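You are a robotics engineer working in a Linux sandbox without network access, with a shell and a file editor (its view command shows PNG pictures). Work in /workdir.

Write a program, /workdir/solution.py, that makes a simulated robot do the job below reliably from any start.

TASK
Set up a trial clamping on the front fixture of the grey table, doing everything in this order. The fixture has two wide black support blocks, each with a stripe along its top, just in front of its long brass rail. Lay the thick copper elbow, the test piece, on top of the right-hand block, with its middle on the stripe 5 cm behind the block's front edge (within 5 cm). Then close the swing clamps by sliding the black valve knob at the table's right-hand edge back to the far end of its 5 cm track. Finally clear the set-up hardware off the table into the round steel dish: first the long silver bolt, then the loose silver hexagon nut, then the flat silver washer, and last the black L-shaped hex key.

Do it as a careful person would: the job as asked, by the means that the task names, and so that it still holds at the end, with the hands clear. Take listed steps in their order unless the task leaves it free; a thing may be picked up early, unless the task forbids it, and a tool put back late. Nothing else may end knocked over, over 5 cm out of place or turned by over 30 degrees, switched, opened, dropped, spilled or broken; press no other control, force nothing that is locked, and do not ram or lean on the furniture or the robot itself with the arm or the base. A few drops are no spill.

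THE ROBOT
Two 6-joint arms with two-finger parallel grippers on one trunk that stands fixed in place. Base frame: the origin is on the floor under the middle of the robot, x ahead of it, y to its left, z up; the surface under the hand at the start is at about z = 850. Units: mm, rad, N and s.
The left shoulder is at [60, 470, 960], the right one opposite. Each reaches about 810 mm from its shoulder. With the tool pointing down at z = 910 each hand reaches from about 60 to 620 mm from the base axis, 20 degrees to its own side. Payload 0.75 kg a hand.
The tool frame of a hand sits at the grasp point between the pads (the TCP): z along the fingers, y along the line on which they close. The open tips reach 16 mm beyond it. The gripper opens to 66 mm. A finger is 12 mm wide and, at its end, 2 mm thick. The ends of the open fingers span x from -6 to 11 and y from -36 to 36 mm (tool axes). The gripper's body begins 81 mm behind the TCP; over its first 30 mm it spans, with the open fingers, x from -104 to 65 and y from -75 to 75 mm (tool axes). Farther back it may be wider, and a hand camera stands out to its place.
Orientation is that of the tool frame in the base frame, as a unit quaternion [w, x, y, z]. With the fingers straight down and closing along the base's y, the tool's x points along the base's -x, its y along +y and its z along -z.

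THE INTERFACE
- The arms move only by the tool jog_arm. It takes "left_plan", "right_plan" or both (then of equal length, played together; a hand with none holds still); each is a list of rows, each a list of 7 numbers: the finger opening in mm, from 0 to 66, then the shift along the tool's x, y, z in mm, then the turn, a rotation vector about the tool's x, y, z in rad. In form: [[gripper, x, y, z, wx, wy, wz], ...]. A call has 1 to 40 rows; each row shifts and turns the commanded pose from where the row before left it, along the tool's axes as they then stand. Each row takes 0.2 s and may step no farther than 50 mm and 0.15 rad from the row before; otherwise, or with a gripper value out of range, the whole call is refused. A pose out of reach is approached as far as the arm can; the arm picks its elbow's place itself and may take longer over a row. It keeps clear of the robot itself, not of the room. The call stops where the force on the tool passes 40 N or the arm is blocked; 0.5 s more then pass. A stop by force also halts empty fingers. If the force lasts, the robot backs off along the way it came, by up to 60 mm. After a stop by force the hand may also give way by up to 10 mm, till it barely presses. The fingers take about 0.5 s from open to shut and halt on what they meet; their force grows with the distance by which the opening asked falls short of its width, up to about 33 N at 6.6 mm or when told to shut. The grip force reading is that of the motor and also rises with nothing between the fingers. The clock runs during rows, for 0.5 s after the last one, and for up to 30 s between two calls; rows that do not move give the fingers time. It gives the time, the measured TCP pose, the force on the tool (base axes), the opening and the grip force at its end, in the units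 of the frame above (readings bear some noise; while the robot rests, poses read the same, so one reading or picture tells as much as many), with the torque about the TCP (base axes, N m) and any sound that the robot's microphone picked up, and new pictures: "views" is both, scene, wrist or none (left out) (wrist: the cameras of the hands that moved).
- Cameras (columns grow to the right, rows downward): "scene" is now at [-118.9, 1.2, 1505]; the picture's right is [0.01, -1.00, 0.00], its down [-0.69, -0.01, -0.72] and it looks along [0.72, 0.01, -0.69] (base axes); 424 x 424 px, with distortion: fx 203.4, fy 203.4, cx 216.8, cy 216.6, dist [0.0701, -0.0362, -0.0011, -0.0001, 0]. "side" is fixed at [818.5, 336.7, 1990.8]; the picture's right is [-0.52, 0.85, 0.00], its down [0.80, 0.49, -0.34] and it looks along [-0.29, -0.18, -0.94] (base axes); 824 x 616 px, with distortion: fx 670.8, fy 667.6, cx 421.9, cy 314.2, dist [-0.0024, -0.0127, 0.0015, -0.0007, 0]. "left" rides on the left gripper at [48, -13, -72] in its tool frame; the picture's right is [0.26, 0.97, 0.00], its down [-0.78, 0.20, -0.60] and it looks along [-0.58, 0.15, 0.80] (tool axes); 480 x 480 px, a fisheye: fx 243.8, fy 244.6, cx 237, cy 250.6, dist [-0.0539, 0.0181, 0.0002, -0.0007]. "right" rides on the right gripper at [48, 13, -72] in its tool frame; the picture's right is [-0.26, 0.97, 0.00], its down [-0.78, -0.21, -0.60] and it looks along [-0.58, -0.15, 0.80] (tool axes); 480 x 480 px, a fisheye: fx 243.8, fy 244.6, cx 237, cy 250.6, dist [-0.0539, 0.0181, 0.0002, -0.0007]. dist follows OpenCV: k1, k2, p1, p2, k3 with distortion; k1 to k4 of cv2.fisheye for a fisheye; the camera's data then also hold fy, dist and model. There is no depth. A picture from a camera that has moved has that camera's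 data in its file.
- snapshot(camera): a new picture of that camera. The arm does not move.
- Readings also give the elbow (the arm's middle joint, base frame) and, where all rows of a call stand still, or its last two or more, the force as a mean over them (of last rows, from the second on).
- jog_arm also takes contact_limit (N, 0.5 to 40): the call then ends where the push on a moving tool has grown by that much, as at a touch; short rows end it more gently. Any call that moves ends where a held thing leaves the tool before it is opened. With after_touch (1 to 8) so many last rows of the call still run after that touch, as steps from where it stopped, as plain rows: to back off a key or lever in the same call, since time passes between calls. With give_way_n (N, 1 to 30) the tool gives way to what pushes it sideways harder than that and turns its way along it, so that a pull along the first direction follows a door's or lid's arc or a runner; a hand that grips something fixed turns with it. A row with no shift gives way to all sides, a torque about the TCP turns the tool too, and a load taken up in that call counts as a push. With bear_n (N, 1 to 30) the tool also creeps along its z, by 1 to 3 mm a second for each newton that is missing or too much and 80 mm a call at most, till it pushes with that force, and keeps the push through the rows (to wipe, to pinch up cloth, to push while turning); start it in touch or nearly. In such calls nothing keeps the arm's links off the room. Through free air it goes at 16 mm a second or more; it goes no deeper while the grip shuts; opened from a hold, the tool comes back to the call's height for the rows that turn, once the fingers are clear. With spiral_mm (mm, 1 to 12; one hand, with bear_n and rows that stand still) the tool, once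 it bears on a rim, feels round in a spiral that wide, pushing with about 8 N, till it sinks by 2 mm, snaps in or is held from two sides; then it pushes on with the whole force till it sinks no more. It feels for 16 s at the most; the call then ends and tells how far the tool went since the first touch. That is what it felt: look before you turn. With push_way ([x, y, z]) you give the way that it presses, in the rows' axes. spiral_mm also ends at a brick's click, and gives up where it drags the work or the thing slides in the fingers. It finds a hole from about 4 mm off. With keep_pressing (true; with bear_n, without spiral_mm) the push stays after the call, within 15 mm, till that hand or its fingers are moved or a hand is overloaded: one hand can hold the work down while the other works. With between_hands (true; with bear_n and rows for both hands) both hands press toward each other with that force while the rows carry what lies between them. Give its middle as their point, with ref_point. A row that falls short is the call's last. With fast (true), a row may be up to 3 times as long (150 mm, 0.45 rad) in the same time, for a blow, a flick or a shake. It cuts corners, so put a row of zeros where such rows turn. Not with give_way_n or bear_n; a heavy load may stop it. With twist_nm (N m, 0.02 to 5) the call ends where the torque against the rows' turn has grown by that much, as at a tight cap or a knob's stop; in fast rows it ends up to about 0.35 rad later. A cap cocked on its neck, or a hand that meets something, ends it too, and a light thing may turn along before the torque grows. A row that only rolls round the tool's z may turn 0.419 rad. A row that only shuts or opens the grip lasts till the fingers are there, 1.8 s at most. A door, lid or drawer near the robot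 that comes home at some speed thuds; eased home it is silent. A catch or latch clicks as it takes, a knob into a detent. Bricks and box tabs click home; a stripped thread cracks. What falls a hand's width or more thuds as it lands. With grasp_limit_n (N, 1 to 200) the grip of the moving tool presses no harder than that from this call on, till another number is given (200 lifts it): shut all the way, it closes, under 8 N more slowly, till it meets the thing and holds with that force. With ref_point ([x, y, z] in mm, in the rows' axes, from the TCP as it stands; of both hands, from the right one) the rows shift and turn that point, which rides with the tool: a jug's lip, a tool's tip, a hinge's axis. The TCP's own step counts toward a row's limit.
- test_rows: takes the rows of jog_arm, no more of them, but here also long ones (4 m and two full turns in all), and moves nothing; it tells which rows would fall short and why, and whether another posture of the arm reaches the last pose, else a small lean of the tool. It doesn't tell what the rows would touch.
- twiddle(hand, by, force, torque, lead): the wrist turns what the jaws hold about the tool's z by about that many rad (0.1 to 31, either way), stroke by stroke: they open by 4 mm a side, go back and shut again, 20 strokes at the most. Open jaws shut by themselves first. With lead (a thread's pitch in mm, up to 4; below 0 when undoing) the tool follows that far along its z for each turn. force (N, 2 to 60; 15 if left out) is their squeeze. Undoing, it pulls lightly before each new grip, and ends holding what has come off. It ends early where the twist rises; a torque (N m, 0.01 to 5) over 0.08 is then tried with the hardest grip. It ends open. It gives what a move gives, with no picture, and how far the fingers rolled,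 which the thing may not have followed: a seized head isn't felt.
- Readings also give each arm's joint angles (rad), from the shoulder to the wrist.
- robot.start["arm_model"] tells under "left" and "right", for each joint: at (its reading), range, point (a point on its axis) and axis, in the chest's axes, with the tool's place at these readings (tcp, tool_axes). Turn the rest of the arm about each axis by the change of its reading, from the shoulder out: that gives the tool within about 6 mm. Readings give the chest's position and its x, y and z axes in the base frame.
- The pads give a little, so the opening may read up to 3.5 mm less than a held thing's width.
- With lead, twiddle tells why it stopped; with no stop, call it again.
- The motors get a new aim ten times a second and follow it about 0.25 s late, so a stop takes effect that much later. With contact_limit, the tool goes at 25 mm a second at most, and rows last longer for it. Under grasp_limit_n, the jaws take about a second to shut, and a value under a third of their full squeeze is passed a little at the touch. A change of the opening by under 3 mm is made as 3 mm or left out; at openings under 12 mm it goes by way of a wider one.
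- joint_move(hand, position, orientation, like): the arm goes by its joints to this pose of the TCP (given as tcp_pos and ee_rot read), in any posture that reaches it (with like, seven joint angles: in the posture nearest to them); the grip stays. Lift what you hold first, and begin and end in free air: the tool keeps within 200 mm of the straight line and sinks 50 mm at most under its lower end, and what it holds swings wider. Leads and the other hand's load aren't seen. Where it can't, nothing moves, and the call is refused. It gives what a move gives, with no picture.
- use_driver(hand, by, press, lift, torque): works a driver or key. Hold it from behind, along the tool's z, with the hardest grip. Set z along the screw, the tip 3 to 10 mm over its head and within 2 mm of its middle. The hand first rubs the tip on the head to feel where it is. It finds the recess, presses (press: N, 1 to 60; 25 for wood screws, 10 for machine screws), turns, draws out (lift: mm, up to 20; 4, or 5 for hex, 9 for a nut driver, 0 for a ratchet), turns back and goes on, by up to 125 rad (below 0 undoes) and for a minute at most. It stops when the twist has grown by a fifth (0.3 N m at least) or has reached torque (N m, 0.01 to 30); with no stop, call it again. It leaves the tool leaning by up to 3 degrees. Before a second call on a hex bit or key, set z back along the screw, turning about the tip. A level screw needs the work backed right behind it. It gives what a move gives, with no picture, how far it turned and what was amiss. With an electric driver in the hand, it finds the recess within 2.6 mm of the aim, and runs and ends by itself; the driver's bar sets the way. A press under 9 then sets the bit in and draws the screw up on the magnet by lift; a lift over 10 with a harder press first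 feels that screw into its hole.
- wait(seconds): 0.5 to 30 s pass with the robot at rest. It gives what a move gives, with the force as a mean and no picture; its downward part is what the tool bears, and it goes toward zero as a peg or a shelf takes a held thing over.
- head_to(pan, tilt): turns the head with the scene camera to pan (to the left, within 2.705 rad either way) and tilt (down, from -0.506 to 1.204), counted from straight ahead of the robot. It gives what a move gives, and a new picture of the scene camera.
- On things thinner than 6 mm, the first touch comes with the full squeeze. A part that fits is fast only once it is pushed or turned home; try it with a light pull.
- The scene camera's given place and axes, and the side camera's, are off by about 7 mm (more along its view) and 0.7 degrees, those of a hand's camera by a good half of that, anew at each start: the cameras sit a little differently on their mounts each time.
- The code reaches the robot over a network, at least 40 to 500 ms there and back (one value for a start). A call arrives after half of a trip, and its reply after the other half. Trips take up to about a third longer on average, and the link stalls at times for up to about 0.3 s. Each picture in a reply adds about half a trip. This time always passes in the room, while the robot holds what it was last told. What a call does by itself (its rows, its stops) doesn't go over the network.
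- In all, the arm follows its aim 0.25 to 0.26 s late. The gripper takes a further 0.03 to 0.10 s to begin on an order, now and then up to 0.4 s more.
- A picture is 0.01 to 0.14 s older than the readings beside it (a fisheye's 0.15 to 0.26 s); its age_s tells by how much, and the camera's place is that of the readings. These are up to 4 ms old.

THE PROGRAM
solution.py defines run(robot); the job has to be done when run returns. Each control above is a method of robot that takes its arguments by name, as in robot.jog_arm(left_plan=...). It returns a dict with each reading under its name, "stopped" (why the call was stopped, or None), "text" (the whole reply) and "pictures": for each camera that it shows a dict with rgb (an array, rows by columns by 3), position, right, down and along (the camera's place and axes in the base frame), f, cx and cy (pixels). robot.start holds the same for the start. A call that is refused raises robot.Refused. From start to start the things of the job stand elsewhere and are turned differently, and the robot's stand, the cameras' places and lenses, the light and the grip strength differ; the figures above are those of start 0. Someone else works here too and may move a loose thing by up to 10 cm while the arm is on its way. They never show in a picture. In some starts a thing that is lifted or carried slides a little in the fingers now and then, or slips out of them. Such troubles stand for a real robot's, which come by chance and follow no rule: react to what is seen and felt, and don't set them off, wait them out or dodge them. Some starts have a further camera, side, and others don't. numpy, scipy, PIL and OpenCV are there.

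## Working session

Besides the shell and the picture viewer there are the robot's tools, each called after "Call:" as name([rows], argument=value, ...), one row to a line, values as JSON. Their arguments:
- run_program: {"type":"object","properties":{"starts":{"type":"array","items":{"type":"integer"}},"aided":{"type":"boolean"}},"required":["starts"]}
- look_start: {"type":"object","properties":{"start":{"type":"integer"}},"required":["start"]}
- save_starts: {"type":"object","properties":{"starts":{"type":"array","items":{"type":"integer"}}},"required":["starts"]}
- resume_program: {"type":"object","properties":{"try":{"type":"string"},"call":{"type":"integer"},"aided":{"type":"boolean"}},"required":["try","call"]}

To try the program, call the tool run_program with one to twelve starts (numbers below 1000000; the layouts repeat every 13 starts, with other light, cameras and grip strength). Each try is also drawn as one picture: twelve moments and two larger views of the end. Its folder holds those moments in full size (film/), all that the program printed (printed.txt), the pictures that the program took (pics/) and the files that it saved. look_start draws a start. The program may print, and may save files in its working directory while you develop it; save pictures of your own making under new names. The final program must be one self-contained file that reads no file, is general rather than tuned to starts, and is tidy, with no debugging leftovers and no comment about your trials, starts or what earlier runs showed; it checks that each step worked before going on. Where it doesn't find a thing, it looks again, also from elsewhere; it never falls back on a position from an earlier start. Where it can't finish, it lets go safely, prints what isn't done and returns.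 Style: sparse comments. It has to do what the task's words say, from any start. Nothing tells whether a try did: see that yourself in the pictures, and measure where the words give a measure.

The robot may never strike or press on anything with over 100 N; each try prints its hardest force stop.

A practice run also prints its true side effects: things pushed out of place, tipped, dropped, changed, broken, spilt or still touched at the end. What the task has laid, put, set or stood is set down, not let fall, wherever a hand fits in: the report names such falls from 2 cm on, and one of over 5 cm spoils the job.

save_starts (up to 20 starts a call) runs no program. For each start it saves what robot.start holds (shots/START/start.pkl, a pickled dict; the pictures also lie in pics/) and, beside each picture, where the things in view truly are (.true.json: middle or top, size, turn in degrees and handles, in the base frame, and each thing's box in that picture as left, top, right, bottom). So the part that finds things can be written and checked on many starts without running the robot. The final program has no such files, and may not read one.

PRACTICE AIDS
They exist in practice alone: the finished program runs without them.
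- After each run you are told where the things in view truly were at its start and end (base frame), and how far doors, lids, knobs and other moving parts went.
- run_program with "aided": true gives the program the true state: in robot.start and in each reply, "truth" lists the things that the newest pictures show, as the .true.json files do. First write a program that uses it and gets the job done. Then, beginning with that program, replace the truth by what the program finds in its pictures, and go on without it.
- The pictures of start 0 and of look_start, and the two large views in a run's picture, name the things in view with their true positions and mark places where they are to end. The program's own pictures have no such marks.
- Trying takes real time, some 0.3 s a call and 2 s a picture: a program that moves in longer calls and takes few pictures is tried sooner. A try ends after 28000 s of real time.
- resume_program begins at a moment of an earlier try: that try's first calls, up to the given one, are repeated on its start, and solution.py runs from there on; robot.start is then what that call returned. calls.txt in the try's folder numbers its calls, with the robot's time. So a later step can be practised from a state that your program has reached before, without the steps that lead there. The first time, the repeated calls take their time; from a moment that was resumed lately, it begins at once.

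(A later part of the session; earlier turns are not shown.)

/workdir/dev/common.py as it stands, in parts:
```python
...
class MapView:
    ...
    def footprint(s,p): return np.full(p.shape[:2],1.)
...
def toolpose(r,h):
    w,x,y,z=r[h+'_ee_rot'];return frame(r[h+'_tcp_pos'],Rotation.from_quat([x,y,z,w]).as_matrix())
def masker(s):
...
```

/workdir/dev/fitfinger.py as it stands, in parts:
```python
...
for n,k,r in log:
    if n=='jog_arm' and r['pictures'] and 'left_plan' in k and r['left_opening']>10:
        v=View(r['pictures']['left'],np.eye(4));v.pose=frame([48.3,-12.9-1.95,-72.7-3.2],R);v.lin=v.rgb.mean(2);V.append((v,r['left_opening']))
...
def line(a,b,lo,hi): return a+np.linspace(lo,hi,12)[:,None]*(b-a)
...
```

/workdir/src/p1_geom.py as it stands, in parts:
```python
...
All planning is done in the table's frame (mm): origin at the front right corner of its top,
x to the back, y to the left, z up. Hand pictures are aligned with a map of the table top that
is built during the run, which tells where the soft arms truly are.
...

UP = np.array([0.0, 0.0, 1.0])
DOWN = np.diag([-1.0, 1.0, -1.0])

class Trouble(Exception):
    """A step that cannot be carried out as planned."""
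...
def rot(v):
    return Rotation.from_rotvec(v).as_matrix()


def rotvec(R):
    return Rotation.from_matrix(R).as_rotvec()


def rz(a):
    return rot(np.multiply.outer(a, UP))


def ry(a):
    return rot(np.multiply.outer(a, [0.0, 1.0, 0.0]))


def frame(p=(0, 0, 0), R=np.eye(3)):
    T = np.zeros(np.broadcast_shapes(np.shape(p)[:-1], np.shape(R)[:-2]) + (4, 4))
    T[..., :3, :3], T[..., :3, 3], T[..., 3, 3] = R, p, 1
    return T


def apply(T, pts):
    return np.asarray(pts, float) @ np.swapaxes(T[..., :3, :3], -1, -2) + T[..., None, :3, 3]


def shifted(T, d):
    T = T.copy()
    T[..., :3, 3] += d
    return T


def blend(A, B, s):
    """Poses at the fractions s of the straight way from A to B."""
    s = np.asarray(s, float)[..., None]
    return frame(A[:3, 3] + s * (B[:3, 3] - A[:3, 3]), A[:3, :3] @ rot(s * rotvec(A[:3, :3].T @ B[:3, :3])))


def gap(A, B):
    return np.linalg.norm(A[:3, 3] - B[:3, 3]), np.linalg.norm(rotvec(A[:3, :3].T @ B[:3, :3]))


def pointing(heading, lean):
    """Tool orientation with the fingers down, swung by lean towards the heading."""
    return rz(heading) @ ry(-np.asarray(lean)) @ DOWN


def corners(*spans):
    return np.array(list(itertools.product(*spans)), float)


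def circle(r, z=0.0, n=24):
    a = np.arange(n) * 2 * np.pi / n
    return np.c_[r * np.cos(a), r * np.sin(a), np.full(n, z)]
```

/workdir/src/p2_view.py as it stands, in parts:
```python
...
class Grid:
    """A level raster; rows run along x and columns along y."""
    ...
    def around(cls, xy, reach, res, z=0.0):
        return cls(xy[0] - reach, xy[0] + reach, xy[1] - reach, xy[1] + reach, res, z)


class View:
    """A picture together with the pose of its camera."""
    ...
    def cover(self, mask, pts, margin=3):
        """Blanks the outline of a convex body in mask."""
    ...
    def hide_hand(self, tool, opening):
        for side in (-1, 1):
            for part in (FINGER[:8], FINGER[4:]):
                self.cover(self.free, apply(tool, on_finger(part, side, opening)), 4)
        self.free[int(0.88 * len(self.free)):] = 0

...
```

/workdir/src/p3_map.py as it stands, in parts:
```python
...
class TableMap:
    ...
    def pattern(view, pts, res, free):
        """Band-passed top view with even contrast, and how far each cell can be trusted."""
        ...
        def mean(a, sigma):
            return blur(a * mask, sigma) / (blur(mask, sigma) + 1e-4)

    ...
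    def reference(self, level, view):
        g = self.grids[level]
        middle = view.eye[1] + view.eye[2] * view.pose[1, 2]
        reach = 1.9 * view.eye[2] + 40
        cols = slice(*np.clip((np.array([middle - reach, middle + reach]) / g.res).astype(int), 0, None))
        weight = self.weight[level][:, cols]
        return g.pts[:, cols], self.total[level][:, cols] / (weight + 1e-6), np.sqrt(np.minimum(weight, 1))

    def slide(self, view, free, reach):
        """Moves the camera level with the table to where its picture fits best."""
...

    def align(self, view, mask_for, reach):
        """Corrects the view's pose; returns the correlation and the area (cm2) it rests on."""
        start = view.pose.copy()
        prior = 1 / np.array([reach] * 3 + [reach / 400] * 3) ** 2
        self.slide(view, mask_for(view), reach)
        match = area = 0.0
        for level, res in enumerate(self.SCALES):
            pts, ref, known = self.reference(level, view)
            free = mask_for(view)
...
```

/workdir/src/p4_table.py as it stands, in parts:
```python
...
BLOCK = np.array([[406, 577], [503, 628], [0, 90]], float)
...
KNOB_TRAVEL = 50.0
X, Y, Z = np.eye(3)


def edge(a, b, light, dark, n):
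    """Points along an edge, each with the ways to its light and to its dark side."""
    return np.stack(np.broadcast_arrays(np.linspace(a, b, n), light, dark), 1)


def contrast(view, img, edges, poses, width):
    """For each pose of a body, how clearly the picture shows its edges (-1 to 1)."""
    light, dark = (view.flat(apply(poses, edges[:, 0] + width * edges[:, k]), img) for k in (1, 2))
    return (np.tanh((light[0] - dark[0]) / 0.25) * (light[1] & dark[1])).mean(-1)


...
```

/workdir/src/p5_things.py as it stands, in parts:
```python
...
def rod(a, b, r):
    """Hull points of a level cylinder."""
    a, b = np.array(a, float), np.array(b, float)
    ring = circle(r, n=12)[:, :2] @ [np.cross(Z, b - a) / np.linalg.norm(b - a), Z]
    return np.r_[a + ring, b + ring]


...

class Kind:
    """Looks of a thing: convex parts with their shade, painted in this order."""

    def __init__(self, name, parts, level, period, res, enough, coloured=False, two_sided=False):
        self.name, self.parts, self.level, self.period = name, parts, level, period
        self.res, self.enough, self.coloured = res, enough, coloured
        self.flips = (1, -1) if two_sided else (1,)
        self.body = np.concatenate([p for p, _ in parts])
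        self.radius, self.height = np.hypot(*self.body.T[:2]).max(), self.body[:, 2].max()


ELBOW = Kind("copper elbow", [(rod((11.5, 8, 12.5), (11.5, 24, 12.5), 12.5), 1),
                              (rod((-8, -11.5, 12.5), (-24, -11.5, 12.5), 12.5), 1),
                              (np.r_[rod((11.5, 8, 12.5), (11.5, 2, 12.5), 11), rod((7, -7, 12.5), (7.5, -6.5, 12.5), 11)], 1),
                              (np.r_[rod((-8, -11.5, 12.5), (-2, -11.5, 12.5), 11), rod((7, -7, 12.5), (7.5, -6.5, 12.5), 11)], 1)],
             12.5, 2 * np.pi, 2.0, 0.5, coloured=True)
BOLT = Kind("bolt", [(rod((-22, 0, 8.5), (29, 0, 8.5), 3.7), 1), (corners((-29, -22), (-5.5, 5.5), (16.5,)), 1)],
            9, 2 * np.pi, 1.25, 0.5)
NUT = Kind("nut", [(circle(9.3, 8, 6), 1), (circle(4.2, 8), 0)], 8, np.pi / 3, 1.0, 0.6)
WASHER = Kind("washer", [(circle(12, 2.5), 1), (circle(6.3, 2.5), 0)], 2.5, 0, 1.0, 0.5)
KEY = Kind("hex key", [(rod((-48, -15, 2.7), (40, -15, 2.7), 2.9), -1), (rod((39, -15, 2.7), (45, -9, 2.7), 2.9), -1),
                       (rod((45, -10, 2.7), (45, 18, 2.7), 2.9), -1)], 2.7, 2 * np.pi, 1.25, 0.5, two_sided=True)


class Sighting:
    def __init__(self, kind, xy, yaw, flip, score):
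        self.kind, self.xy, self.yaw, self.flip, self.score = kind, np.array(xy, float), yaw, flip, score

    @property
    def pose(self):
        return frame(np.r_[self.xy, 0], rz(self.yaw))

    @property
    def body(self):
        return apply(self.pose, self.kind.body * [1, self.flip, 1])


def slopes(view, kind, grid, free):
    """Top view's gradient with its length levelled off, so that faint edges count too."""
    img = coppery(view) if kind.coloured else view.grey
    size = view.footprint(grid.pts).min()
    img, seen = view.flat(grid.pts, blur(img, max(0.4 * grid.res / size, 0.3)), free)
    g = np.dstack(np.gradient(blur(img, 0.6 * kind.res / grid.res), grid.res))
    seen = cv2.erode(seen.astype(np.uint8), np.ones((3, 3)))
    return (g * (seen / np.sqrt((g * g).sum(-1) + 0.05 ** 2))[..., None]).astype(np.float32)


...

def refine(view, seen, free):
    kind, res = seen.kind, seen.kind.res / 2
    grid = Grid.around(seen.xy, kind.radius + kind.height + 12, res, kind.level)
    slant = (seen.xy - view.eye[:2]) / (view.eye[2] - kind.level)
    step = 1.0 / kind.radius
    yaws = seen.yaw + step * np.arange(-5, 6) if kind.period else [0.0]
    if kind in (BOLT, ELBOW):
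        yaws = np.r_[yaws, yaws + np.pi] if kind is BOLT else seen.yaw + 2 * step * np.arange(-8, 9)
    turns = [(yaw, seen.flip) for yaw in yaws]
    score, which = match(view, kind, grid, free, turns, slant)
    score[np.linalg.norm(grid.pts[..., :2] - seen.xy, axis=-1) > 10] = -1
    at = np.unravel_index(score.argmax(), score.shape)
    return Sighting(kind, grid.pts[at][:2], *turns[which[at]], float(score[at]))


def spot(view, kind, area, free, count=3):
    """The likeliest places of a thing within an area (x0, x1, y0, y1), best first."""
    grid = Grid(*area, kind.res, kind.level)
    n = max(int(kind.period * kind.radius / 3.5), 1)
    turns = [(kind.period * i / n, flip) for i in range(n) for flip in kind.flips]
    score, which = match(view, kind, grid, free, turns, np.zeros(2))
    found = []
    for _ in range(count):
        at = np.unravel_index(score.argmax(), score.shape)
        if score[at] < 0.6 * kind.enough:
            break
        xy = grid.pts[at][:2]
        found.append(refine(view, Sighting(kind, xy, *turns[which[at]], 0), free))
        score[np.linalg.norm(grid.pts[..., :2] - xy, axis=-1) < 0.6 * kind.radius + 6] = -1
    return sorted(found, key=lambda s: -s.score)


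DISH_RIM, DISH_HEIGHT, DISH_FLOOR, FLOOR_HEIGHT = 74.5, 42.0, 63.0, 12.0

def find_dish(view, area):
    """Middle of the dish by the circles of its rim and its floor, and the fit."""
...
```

View /workdir/v/a.png

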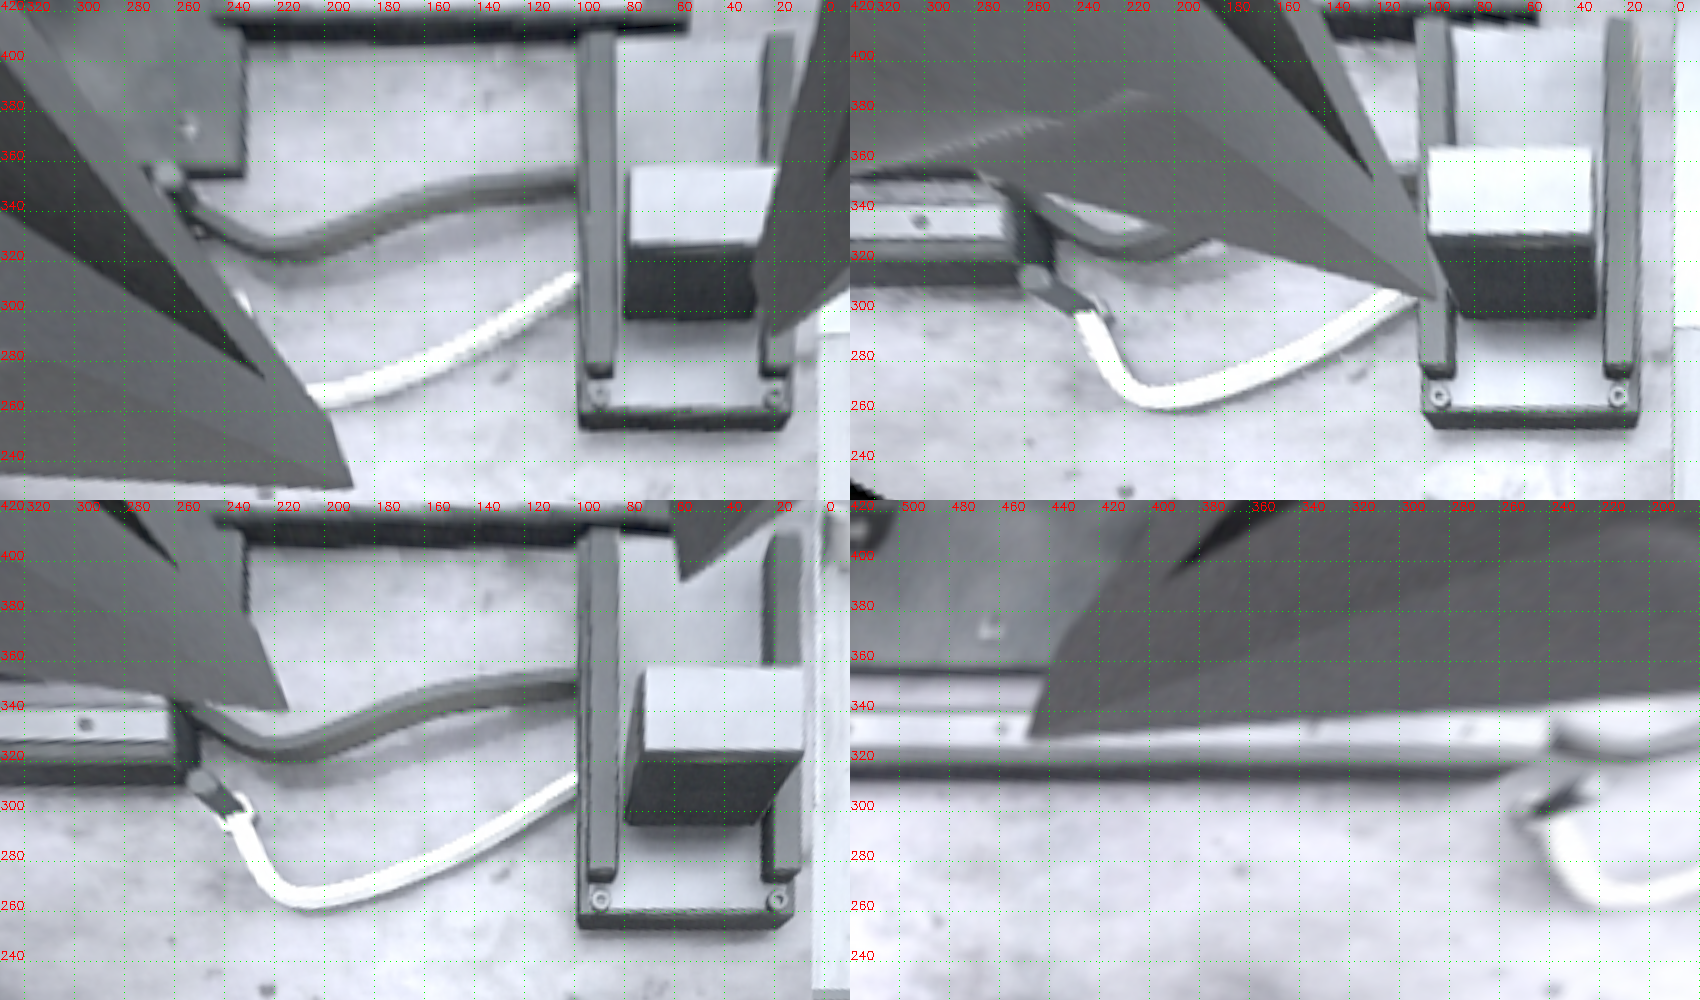

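```bash
cd /workdir
python - <<'E'
s=open('src/p1_geom.py').read()
s=s.replace('''UP = np.array([0.0, 0.0, 1.0])
''','''X, Y, Z = np.eye(3)
''')
s=s.replace('''def rz(a):
    return rot(np.multiply.outer(a, UP))


def ry(a):
    return rot(np.multiply.outer(a, [0.0, 1.0, 0.0]))
''','''def about(axis, angle):
    K, a = np.cross(np.eye(3), axis), np.asarray(angle, float)[..., None, None]
    return np.eye(3) + np.sin(a) * K + (1 - np.cos(a)) * (K @ K)


def rz(a):
    return about(Z, a)


def ry(a):
    return about(Y, a)
''')
s=s.replace('''def pointing(''','''def line(A, B, step):
    """Poses on the straight way from A to B, without A."""
    far, turn = gap(A, B)
    n = int(max(far / step, turn / 0.1)) + 1
    return blend(A, B, np.arange(1, n + 1) / n)


def twist(A, B):
    """Shift and turn that lead from A to B."""
    return np.concatenate([B[..., :3, 3] - A[:3, 3], rotvec(B[..., :3, :3] @ A[:3, :3].T)], -1)


def pointing(''')
open('src/p1_geom.py','w').write(s)
s=open('src/p4_table.py').read()
s=s.replace("X, Y, Z = np.eye(3)\n",'''
VALVE_BASE = corners((254, 400), (12, 100), (0, 21))
FIXED = [corners(*box) for box in (
    ((278, 355), (100, 160), (0, 15)), ((258, 355), (160, 232), (0, 15)), ((285, 355), (232, 262), (0, 24)),  # hoses
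    ((311, 340), (255, 985), (0, 24)),  # guide rail
    ((355, 625), (235, 1000), (0, 12)),  # base plate
    ((385, 577), (300, 420), (0, 90)), ((400, 577), (420, 503), (0, 72)),  # manifold and its hose
    BLOCK, ((400, 485), (628, 735), (0, 90)), ((393, 577), (812, 920), (0, 90)),
    ((582, 700), (235, 1215), (0, 150)),  # brass rail and clamps
    ((254, 312), (885, 1020), (0, 108)),  # warning sign
    ((280, 700), (1000, 1215), (0, 108)), ((420, 700), (-200, 235), (0, 150)))] + [VALVE_BASE]
''')
open('src/p4_table.py','w').write(s)
s=open('src/p3_map.py').read()
i=s.index("    def align(")
s=s[:i]+'''    def align(self, view, mask_for, spread):
        """Corrects the view's pose, whose covariance is spread; returns the fit and its information."""
        start, prior = view.pose.copy(), np.linalg.inv(spread)
        self.slide(view, mask_for(view), 10 + 3 * np.sqrt(np.trace(spread[:2, :2]) + 4e4 * np.trace(spread[3:, 3:])))
        match, info = 0.0, None
        for level, res in enumerate(self.SCALES):
            pts, ref, known = self.reference(level, view)
            free = mask_for(view)
            for _ in range(12):
                band, trust = self.pattern(view, pts, res, free)
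                w = trust * known
                use = w > 0.01
                if use.sum() < 60:
                    return 0.0, None
                slope = np.dstack(np.gradient(band, res))[use]
                ref_slope = np.dstack(np.gradient(ref, res))[use]
                w, a, b, ray = w[use], band[use], ref[use], pts[use] - view.eye

                def motion(g):
                    g = np.c_[g, -np.sum(g * ray[:, :2], 1) / ray[:, 2]]
                    return np.c_[g, np.cross(ray, g)]

                if level < 2:
                    match = np.sum(w * a * b) / np.sqrt(np.sum(w * a * a) * np.sum(w * b * b))
                w = w / (1 + (a - b) ** 2) / 12
                J, K = motion((slope + ref_slope) / 2), motion(ref_slope)
                info = J.T @ (J * w[:, None])
                step = np.linalg.solve(info + prior, K.T @ (w * (a - b)) - prior @ twist(start, view.pose))
                view.pose = frame(view.eye + step[:3], rot(step[3:]) @ view.pose[:3, :3])
                if np.linalg.norm(step * [1, 1, 1, 200, 200, 200]) < 0.06 * res or view.eye[2] < 30:
                    break
        return match, info
'''
open('src/p3_map.py','w').write(s)
s=open('src/p5_things.py').read()
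s=s.replace('''    seen = cv2.erode(seen.astype(np.uint8), np.ones((3, 3)))
''','''    seen = cv2.erode(seen.astype(np.uint8), np.ones((3, 3))) * (grid.pts[..., :2].min(-1) > -kind.level)
''')
i=s.index("class Kind:");j=s.index("def slopes(")
s=s[:i]+'''class Kind:
    """How a thing looks (convex parts with their shade, painted in order) and how it is gripped.

    A grip is x, y, heading of the hand and its greatest lean, all in the thing's own frame.
    """

    def __init__(self, name, parts, level, period, res, enough, grips, width, coloured=False, flips=(1,)):
        self.name, self.parts, self.level, self.period = name, parts, level, period
        self.res, self.enough, self.coloured, self.flips = res, enough, coloured, flips
        self.grips, self.width = np.array(grips, float), width
        self.body = np.concatenate([p for p, _ in parts])
        self.radius, self.height = np.hypot(*self.body.T[:2]).max(), self.body[:, 2].max()


BEND = rod((7, -7, 12.5), (7.5, -6.5, 12.5), 11)
ELBOW = Kind("copper elbow",
             [(rod((11.5, 8, 12.5), (11.5, 24, 12.5), 12.5), 1), (rod((-8, -11.5, 12.5), (-24, -11.5, 12.5), 12.5), 1),
              (np.r_[rod((11.5, 8, 12.5), (11.5, 2, 12.5), 11), BEND], 1),
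              (np.r_[rod((-8, -11.5, 12.5), (-2, -11.5, 12.5), 11), BEND], 1)],
             level=12.5, period=2 * np.pi, res=2.0, enough=0.5, width=25, coloured=True,
             grips=[(11.5, 17, -np.pi / 2, 0.8), (-17, -11.5, 0, 0.8),
                    (11.5, 17, np.pi / 2, 0.5), (-17, -11.5, np.pi, 0.5)])
BOLT = Kind("bolt", [(rod((-22, 0, 8.5), (29, 0, 8.5), 3.7), 1), (corners((-29, -22), (-5.5, 5.5), (16.5,)), 1)],
            level=8.5, period=2 * np.pi, res=1.5, enough=0.6, width=10,
            grips=[(-3, 0, 0, 0.4), (-3, 0, np.pi, 0.6)])
NUT = Kind("nut", [(circle(9.3, 8, 6), 1), (circle(4.2, 8), 0)],
           level=8, period=np.pi / 3, res=1.0, enough=0.7, width=17,
           grips=[(0, 0, a, 0.5) for a in np.arange(6) * np.pi / 3])
WASHER = Kind("washer", [(circle(12, 2.5), 1), (circle(6.3, 2.5), 0)],
              level=2.5, period=0, res=1.0, enough=0.6, width=24,
              grips=[(0, 0, a, 0.3) for a in np.arange(16) * np.pi / 8])
KEY = Kind("hex key", [(rod((-48, -15, 2.7), (40, -15, 2.7), 2.9), -1), (rod((39, -15, 2.7), (45, -9, 2.7), 2.9), -1),
                       (rod((45, -10, 2.7), (45, 18, 2.7), 2.9), -1)],
           level=2.7, period=2 * np.pi, res=1.75, enough=0.6, width=6, flips=(1, -1),
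           grips=[(10, -15, 0, 0.5), (10, -15, np.pi, 0.5)])
KINDS = (ELBOW, WASHER, NUT, BOLT, KEY)


class Sighting:
    def __init__(self, kind, xy, yaw, flip, score=0.0, blur_mm=9.0, floor=0.0):
        self.kind, self.xy, self.yaw, self.flip = kind, np.array(xy, float), yaw, flip
        self.score, self.blur_mm, self.floor = score, blur_mm, floor

    @property
    def pose(self):
        return frame(np.r_[self.xy, self.floor], rz(self.yaw))

    @property
    def parts(self):
        """Its convex parts, filled down to where it lies."""
        parts = [p * [1, self.flip, 1] for p, shade in self.kind.parts if shade]
        return [apply(self.pose, np.r_[p, p * [1, 1, 0]]) for p in parts]


'''+s[j:]
i=s.index("def refine(");j=s.index("DISH_RIM,")
s=s[:i]+'''def refine(view, seen, free):
    """The best fit close to an earlier sighting."""
    kind, level = seen.kind, seen.kind.level + seen.floor
    grid = Grid.around(seen.xy, kind.radius + kind.height + 12, min(kind.res / 2, 0.8), level)
    slant = (seen.xy - view.eye[:2]) / (view.eye[2] - level)
    n = 12 if kind is ELBOW else 6 if kind.period else 0
    yaws = seen.yaw + np.arange(-n, n + 1) / kind.radius * (1.5 if kind is ELBOW else 0.8)
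    turns = [(yaw, seen.flip) for yaw in (np.r_[yaws, yaws + np.pi] if kind is BOLT else yaws)]
    score, which = match(view, kind, grid, free, turns, slant)
    score[np.linalg.norm(grid.pts[..., :2] - seen.xy, axis=-1) > 10] = -1
    at = np.unravel_index(score.argmax(), score.shape)
    return Sighting(kind, grid.pts[at][:2], *turns[which[at]], float(score[at]),
                    float(view.footprint(grid.pts[at])), seen.floor)


def spot(view, kind, area, free, floor=0.0):
    """The likeliest place of a thing within an area (x0, x1, y0, y1), if there is any."""
    grid = Grid(*area, kind.res, kind.level + floor)
    n = max(int(kind.period * kind.radius / 4), 1)
    turns = [(kind.period * i / n, flip) for i in range(n) for flip in kind.flips]
    score, which = match(view, kind, grid, free, turns, np.zeros(2))
    found = []
    while len(found) < 3 and score.max() > 0.6 * kind.enough:
        at = np.unravel_index(score.argmax(), score.shape)
        xy = grid.pts[at][:2]
        found.append(refine(view, Sighting(kind, xy, *turns[which[at]], floor=floor), free))
        score[np.linalg.norm(grid.pts[..., :2] - xy, axis=-1) < 0.6 * kind.radius + 6] = -1
    return max(found, key=lambda s: s.score, default=None)


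'''+s[j:]
open('src/p5_things.py','w').write(s)
E
cat > src/p6_arm.py <<'E'


# ---------------------------------------------------------------- the arms

UPPER_ARM, FOREARM, HAND = np.array([60.0, 0, 300]), 300.0, 200.0
EASY = np.array([[-2.0, -1.3, 0.85, -1.5, 0.55, -2.2], [2.0, 1.0, 2.6, 1.5, 1.85, 2.2]])
LIMIT = np.array([[-2.6, -1.7, 0.42, -2.7, 0.25, -2.95], [2.6, 1.19, 2.95, 2.7, 2.12, 2.95]])
FINGER_EDGES = np.concatenate([edge((7.6, 1.7, 16), (14.2, 13.8, -14), Y, -Y, 10)[1:],
                               edge((-2.2, 0, 16), (-12.5, 2.8, -14), -X, X, 10)[1:],
                               edge((6, 0.3, 16), (-1, 0.3, 16), Z, -Z, 5)])


class Slipped(Trouble):
    """The thing has left the fingers."""


def forward(q):
    """Tool pose in the shoulder's frame for six joint angles."""
    q = np.moveaxis(q, -1, 0)
    upper = rz(q[0]) @ ry(q[1])
    fore = upper @ ry(q[2])
    tool = fore @ rz(q[3]) @ ry(q[4]) @ rz(q[5])
    return frame(upper @ UPPER_ARM + FOREARM * fore[..., 2] + HAND * tool[..., 2], tool)


def inverse(T):
    x, y, z = np.moveaxis(T[..., :3, 3] - HAND * T[..., :3, 2], -1, 0)
    upper, crank = np.linalg.norm(UPPER_ARM), np.arctan2(UPPER_ARM[0], UPPER_ARM[2])
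    bend = np.arccos(np.clip((x * x + y * y + z * z - upper ** 2 - FOREARM ** 2) / (2 * upper * FOREARM), -1, 1))
    waist = np.arctan2(y, x)
    rise = np.arctan2(np.hypot(x, y), z) - np.arctan2(FOREARM * np.sin(bend), upper + FOREARM * np.cos(bend))
    M = np.swapaxes(rz(waist) @ ry(rise + bend), -1, -2) @ T[..., :3, :3]
    return np.stack([waist, rise - crank, bend + crank, np.arctan2(M[..., 1, 2], M[..., 0, 2]),
                     np.arccos(np.clip(M[..., 2, 2], -1, 1)), np.arctan2(M[..., 2, 1], -M[..., 2, 0])], -1)


def play(q):
    """How far the joints rest from their aim after turning up, and after turning down."""
    T = forward(q)
    out = np.linalg.norm((T[:3, 3] - HAND * T[:3, 2])[:2]) / 400 - 1
    return np.array([[-3, 3.4 + 8.8 * out, -3.7, -3.5, -6.6, -4], [2.6, 38 + 34 * out, 16.8, 3.5, 6.6, 4]]) / 1000


class Arm:
    """One arm. A Kalman filter tracks the errors of its six joint readings and of its stand."""

    def __init__(self, robot, name):
        self.robot, self.name, self.side = robot, name, 1 if name == "left" else -1
        self.shoulder = np.array([60.0, 470 * self.side, 960])
        self.base = np.eye(4)
        self.error = np.zeros(10)
        self.spread = np.diag([0.03] * 6 + [18, 18, 4, 0.015]) ** 2
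        self.grip, self.load, self.parked = 66.0, None, False
        self.take(robot.start)
        self.aim, self.q_seen = self.q - play(self.q).mean(0), self.q
        self.mount = np.linalg.inv(self.reading) @ View(robot.start["pictures"][name], np.eye(4)).pose
        self.mount_shift, self.finger_views = np.zeros(3), []

    def take(self, reply):
        w, x, y, z = reply[self.name + "_ee_rot"]
        self.reading = frame(reply[self.name + "_tcp_pos"], Rotation.from_quat([x, y, z, w]).as_matrix())
        self.q = inverse(shifted(self.reading, -self.shoulder))
        self.opening, self.reply = reply[self.name + "_opening"], reply

    def stand(self, error):
        return self.base @ frame(self.shoulder + error[..., 6:9], rz(error[..., 9]))

    def pose_at(self, q, error=None):
        error = self.error if error is None else error
        return self.stand(error) @ forward(q + error[..., :6])

    @property
    def pose(self):
        return self.pose_at(self.q)

    @property
    def place(self):
        return self.stand(self.error)[:3, 3]

    def joints(self, poses):
        return inverse(np.linalg.inv(self.stand(self.error)) @ poses) - self.error[:6]

    def strain(self, poses):
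        """Zero for easy poses, about one near a limit and infinite beyond."""
        over = np.maximum((self.joints(poses)[..., None, :] - EASY) / (LIMIT - EASY), 0).max(-2)
        return np.where(over.max(-1) > 1, np.inf, (over ** 2).sum(-1))

    def camera(self, error=None):
        return self.pose_at(self.q, error) @ shifted(self.mount, self.mount_shift)

    def sensitivity(self):
        return twist(self.camera(), self.camera(self.error + 1e-4 * np.eye(10))).T / 1e-4

    def camera_spread(self):
        """Covariance of the camera's pose, grown with the way since the last picture."""
        way = np.abs(self.q - self.q_seen)
        drift = 0.008 ** 2 * (way + 0.3 * way[:3].sum() + 0.03)
        self.spread, self.q_seen = self.spread + np.diag(np.r_[drift, 0.2, 0.2, 0.2, 0]), self.q
        H = self.sensitivity()
        return H @ self.spread @ H.T

    def correct(self, camera, info):
        noise = np.linalg.inv(info + 1e-6 * np.eye(6)) + np.diag([0.3] * 3 + [0.001] * 3) ** 2
        before = self.error
        for _ in range(3):
            H = self.sensitivity()
            gain = self.spread @ H.T @ np.linalg.inv(H @ self.spread @ H.T + noise)
            self.error = before + gain @ (twist(self.camera(), camera) + H @ (self.error - before))
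        self.spread = self.spread - gain @ H @ self.spread

    def view(self):
        """The hand camera's latest picture; the first ones also show where it sits to the fingers."""
        view = View(self.reply["pictures"][self.name], np.eye(4))
        if len(self.finger_views) < 5 and self.load is None and self.opening > 20:
            self.finger_views.append((View(view.pic, np.linalg.inv(self.reading)), self.opening))
            self.find_fingers()
        view.pose = self.camera()
        view.hide_hand(self.pose, self.opening)
        if self.load is not None:
            view.cover(view.free, apply(self.pose, self.load), 8)
        return view

    def find_fingers(self):
        best = np.zeros(3)
        for step, n, width in ((1.2, 8, 1.2), (0.3, 6, 0.6)):
            shifts = best + step * corners(*[np.arange(-n, n + 1)] * 3)
            fit = -np.sum(shifts ** 2, 1) / 1500
            for (view, opening), side in itertools.product(self.finger_views, (-1, 1)):
                edges = FINGER_EDGES * [1, side, 1]
                edges[:, 0, 1] += side * opening / 2
                fit = fit + contrast(view, view.grey, edges, frame(-shifts), width)
            best = shifts[fit.argmax()]
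        self.mount_shift = best

    def jog(self, rows, picture=False):
        for i in range(0, len(rows), 40):
            views = "wrist" if picture and i + 40 >= len(rows) else "none"
            self.take(self.robot.jog_arm(**{self.name + "_plan": rows[i:i + 40]}, views=views))
            if self.reply["stopped"]:
                self.aim = self.q - play(self.q).mean(0)
                break
        if self.load is not None and self.opening < 1.0:
            self.load = None
            raise Slipped("the thing slipped out of the fingers")
        return not self.reply["stopped"]

    def still(self, n):
        return [[float(self.grip)] + [0.0] * 6] * n

    def follow(self, path, picture=False, pressing=False):
        """Runs through true poses, aiming past the joints' play; tells whether it ran to the end."""
        lag, last, aimed, rows = self.q - self.aim, self.q, forward(self.aim), []
        for q in self.joints(np.array(path)):
            up, down = play(q)
            lag = np.where(q - last > 3e-4, up, np.where(q - last < -3e-4, down, np.clip(lag, up, down)))
            for pose in line(aimed, forward(q - lag), 45):
                step = np.linalg.inv(aimed) @ pose
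                rows.append([float(v) for v in (self.grip, *step[:3, 3], *rotvec(step[:3, :3]))])
                aimed = pose
            last = q
        self.aim, self.parked = last - lag, False
        done = self.jog(rows + self.still(2 if picture else 1), picture)
        if done and not pressing:
            self.aim = self.q - lag
        return done

    def move(self, goal, step=15, **how):
        if not self.follow(line(self.pose, goal, step), **how):
            raise Trouble("the %s arm was stopped: %s" % (self.name, self.reply["stopped"]))

    def set_fingers(self, opening):
        self.grip = opening
        self.jog(self.still(3))

    def park(self):
        """Goes by the joints to the arm's own side, clear of the table and of the head's view."""
        pose = frame((230, 560 * self.side, 1120), pointing(0.5 * self.side, 0))
        x, y, z, w = Rotation.from_matrix(pose[:3, :3]).as_quat()
        self.take(self.robot.joint_move(hand=self.name, position=pose[:3, 3].tolist(),
                                        orientation=[float(v) for v in (w, x, y, z)]))
        self.aim, self.parked = inverse(shifted(pose, -self.shoulder)), True

    def links(self):
        """Rough hulls of the arm."""
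        q, stand = self.q + self.error[:6], self.stand(self.error)
        tool = self.pose
        knots = [stand[:3, 3] - 100 * Z, stand[:3, 3], apply(stand, [rz(q[0]) @ ry(q[1]) @ UPPER_ARM])[0],
                 tool[:3, 3] - HAND * tool[:3, 2]]
        cube = corners(*[(-50, 50)] * 3)
        return [np.r_[a + cube, b + cube] for a, b in zip(knots, knots[1:])] + [
            apply(tool, np.r_[corners((-104, 70), (-75, 75), (-200, -70)), corners((-10, 10), (-40, 40), (20,))])]
E
cat > dev/t_arm.py <<'E'
exec(open('/workdir/dev/common.py').read())
# finger calibration consistency
for s in (1,3,4,8,10,19):
    log=pickle.load(open(f'/workdir/runs/003_start{s}/log.pkl','rb'))
    class R: start=log[0][2]
    for h in ('left','right'):
        a=Arm(R,h);out=[];t=time.time()
        for e in log[1:]:
            r=e[2]
            if h in (r.get('pictures') or {}) and h+'_opening' in r and r[h+'_opening']>20:
                a.take(r);a.finger_views=[];a.view();out.append(np.r_[a.mount_shift,r[h+'_opening']])
        if out: out=np.array(out);print(s,h,len(out),np.median(out[:,:3],0),out[:,:3].std(0),np.abs(out[:,:3]-np.median(out[:,:3],0)).max(0),set(out[:,3].round()),'%.2f'%((time.time()-t)/len(out)), np.abs(forward(a.q)-shifted(a.reading,-a.shoulder)).max().round(4))
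E
python dev/t_arm.py
```

```text
1 left 13 [-1.5 -0.3  2.7] [1.4 0.8 2.8] [4.8 2.4 9.3] {np.float64(66.0), np.float64(45.0)} 0.05 0.0
1 right 13 [-0.9  0.  -0.3] [1.  1.1 2.1] [2.7 3.3 6.3] {np.float64(66.0)} 0.05 0.0
3 left 13 [-0.6 -2.4 -1.5] [0.3 0.3 0.4] [0.6 0.9 0.9] {np.float64(66.0), np.float64(45.0)} 0.05 0.0
4 left 13 [ 3.6 -0.3 -3. ] [0.2 0.4 0.5] [0.6 1.2 0.9] {np.float64(66.0), np.float64(45.0)} 0.05 0.0
4 right 13 [-3.9 -4.8  9.3] [0.1 0.2 0.3] [0.3 0.3 0.6] {np.float64(66.0)} 0.04 0.0
8 left 13 [ 5.7 -2.1 -4.8] [0.4 0.2 0.5] [0.9 0.3 1.5] {np.float64(66.0), np.float64(45.0)} 0.03 0.0
8 right 13 [-2.1  1.8 -0.6] [0.2 0.2 0.4] [0.3 0.3 0.6] {np.float64(66.0), np.float64(45.0)} 0.04 0.0
10 left 2 [ 1.8 -3.   0.3] [0. 0. 0.] [0. 0. 0.] {np.float64(45.0)} 0.05 0.0
10 right 13 [ 0.3  3.9 -1.8] [1.1 1.2 2.2] [3.  3.  6.3] {np.float64(66.0)} 0.05 0.0
19 left 13 [ 1.8 -0.6 -2.4] [3.2 3.  4.1] [ 8.1  7.5 11.1] {np.float64(66.0), np.float64(45.0)} 0.04 0.0
19 right 13 [ 2.7 -5.4  3. ] [0.2 0.3 0.4] [0.3 0.6 0.9] {np.float64(66.0), np.float64(45.0)} 0.04 0.0
```

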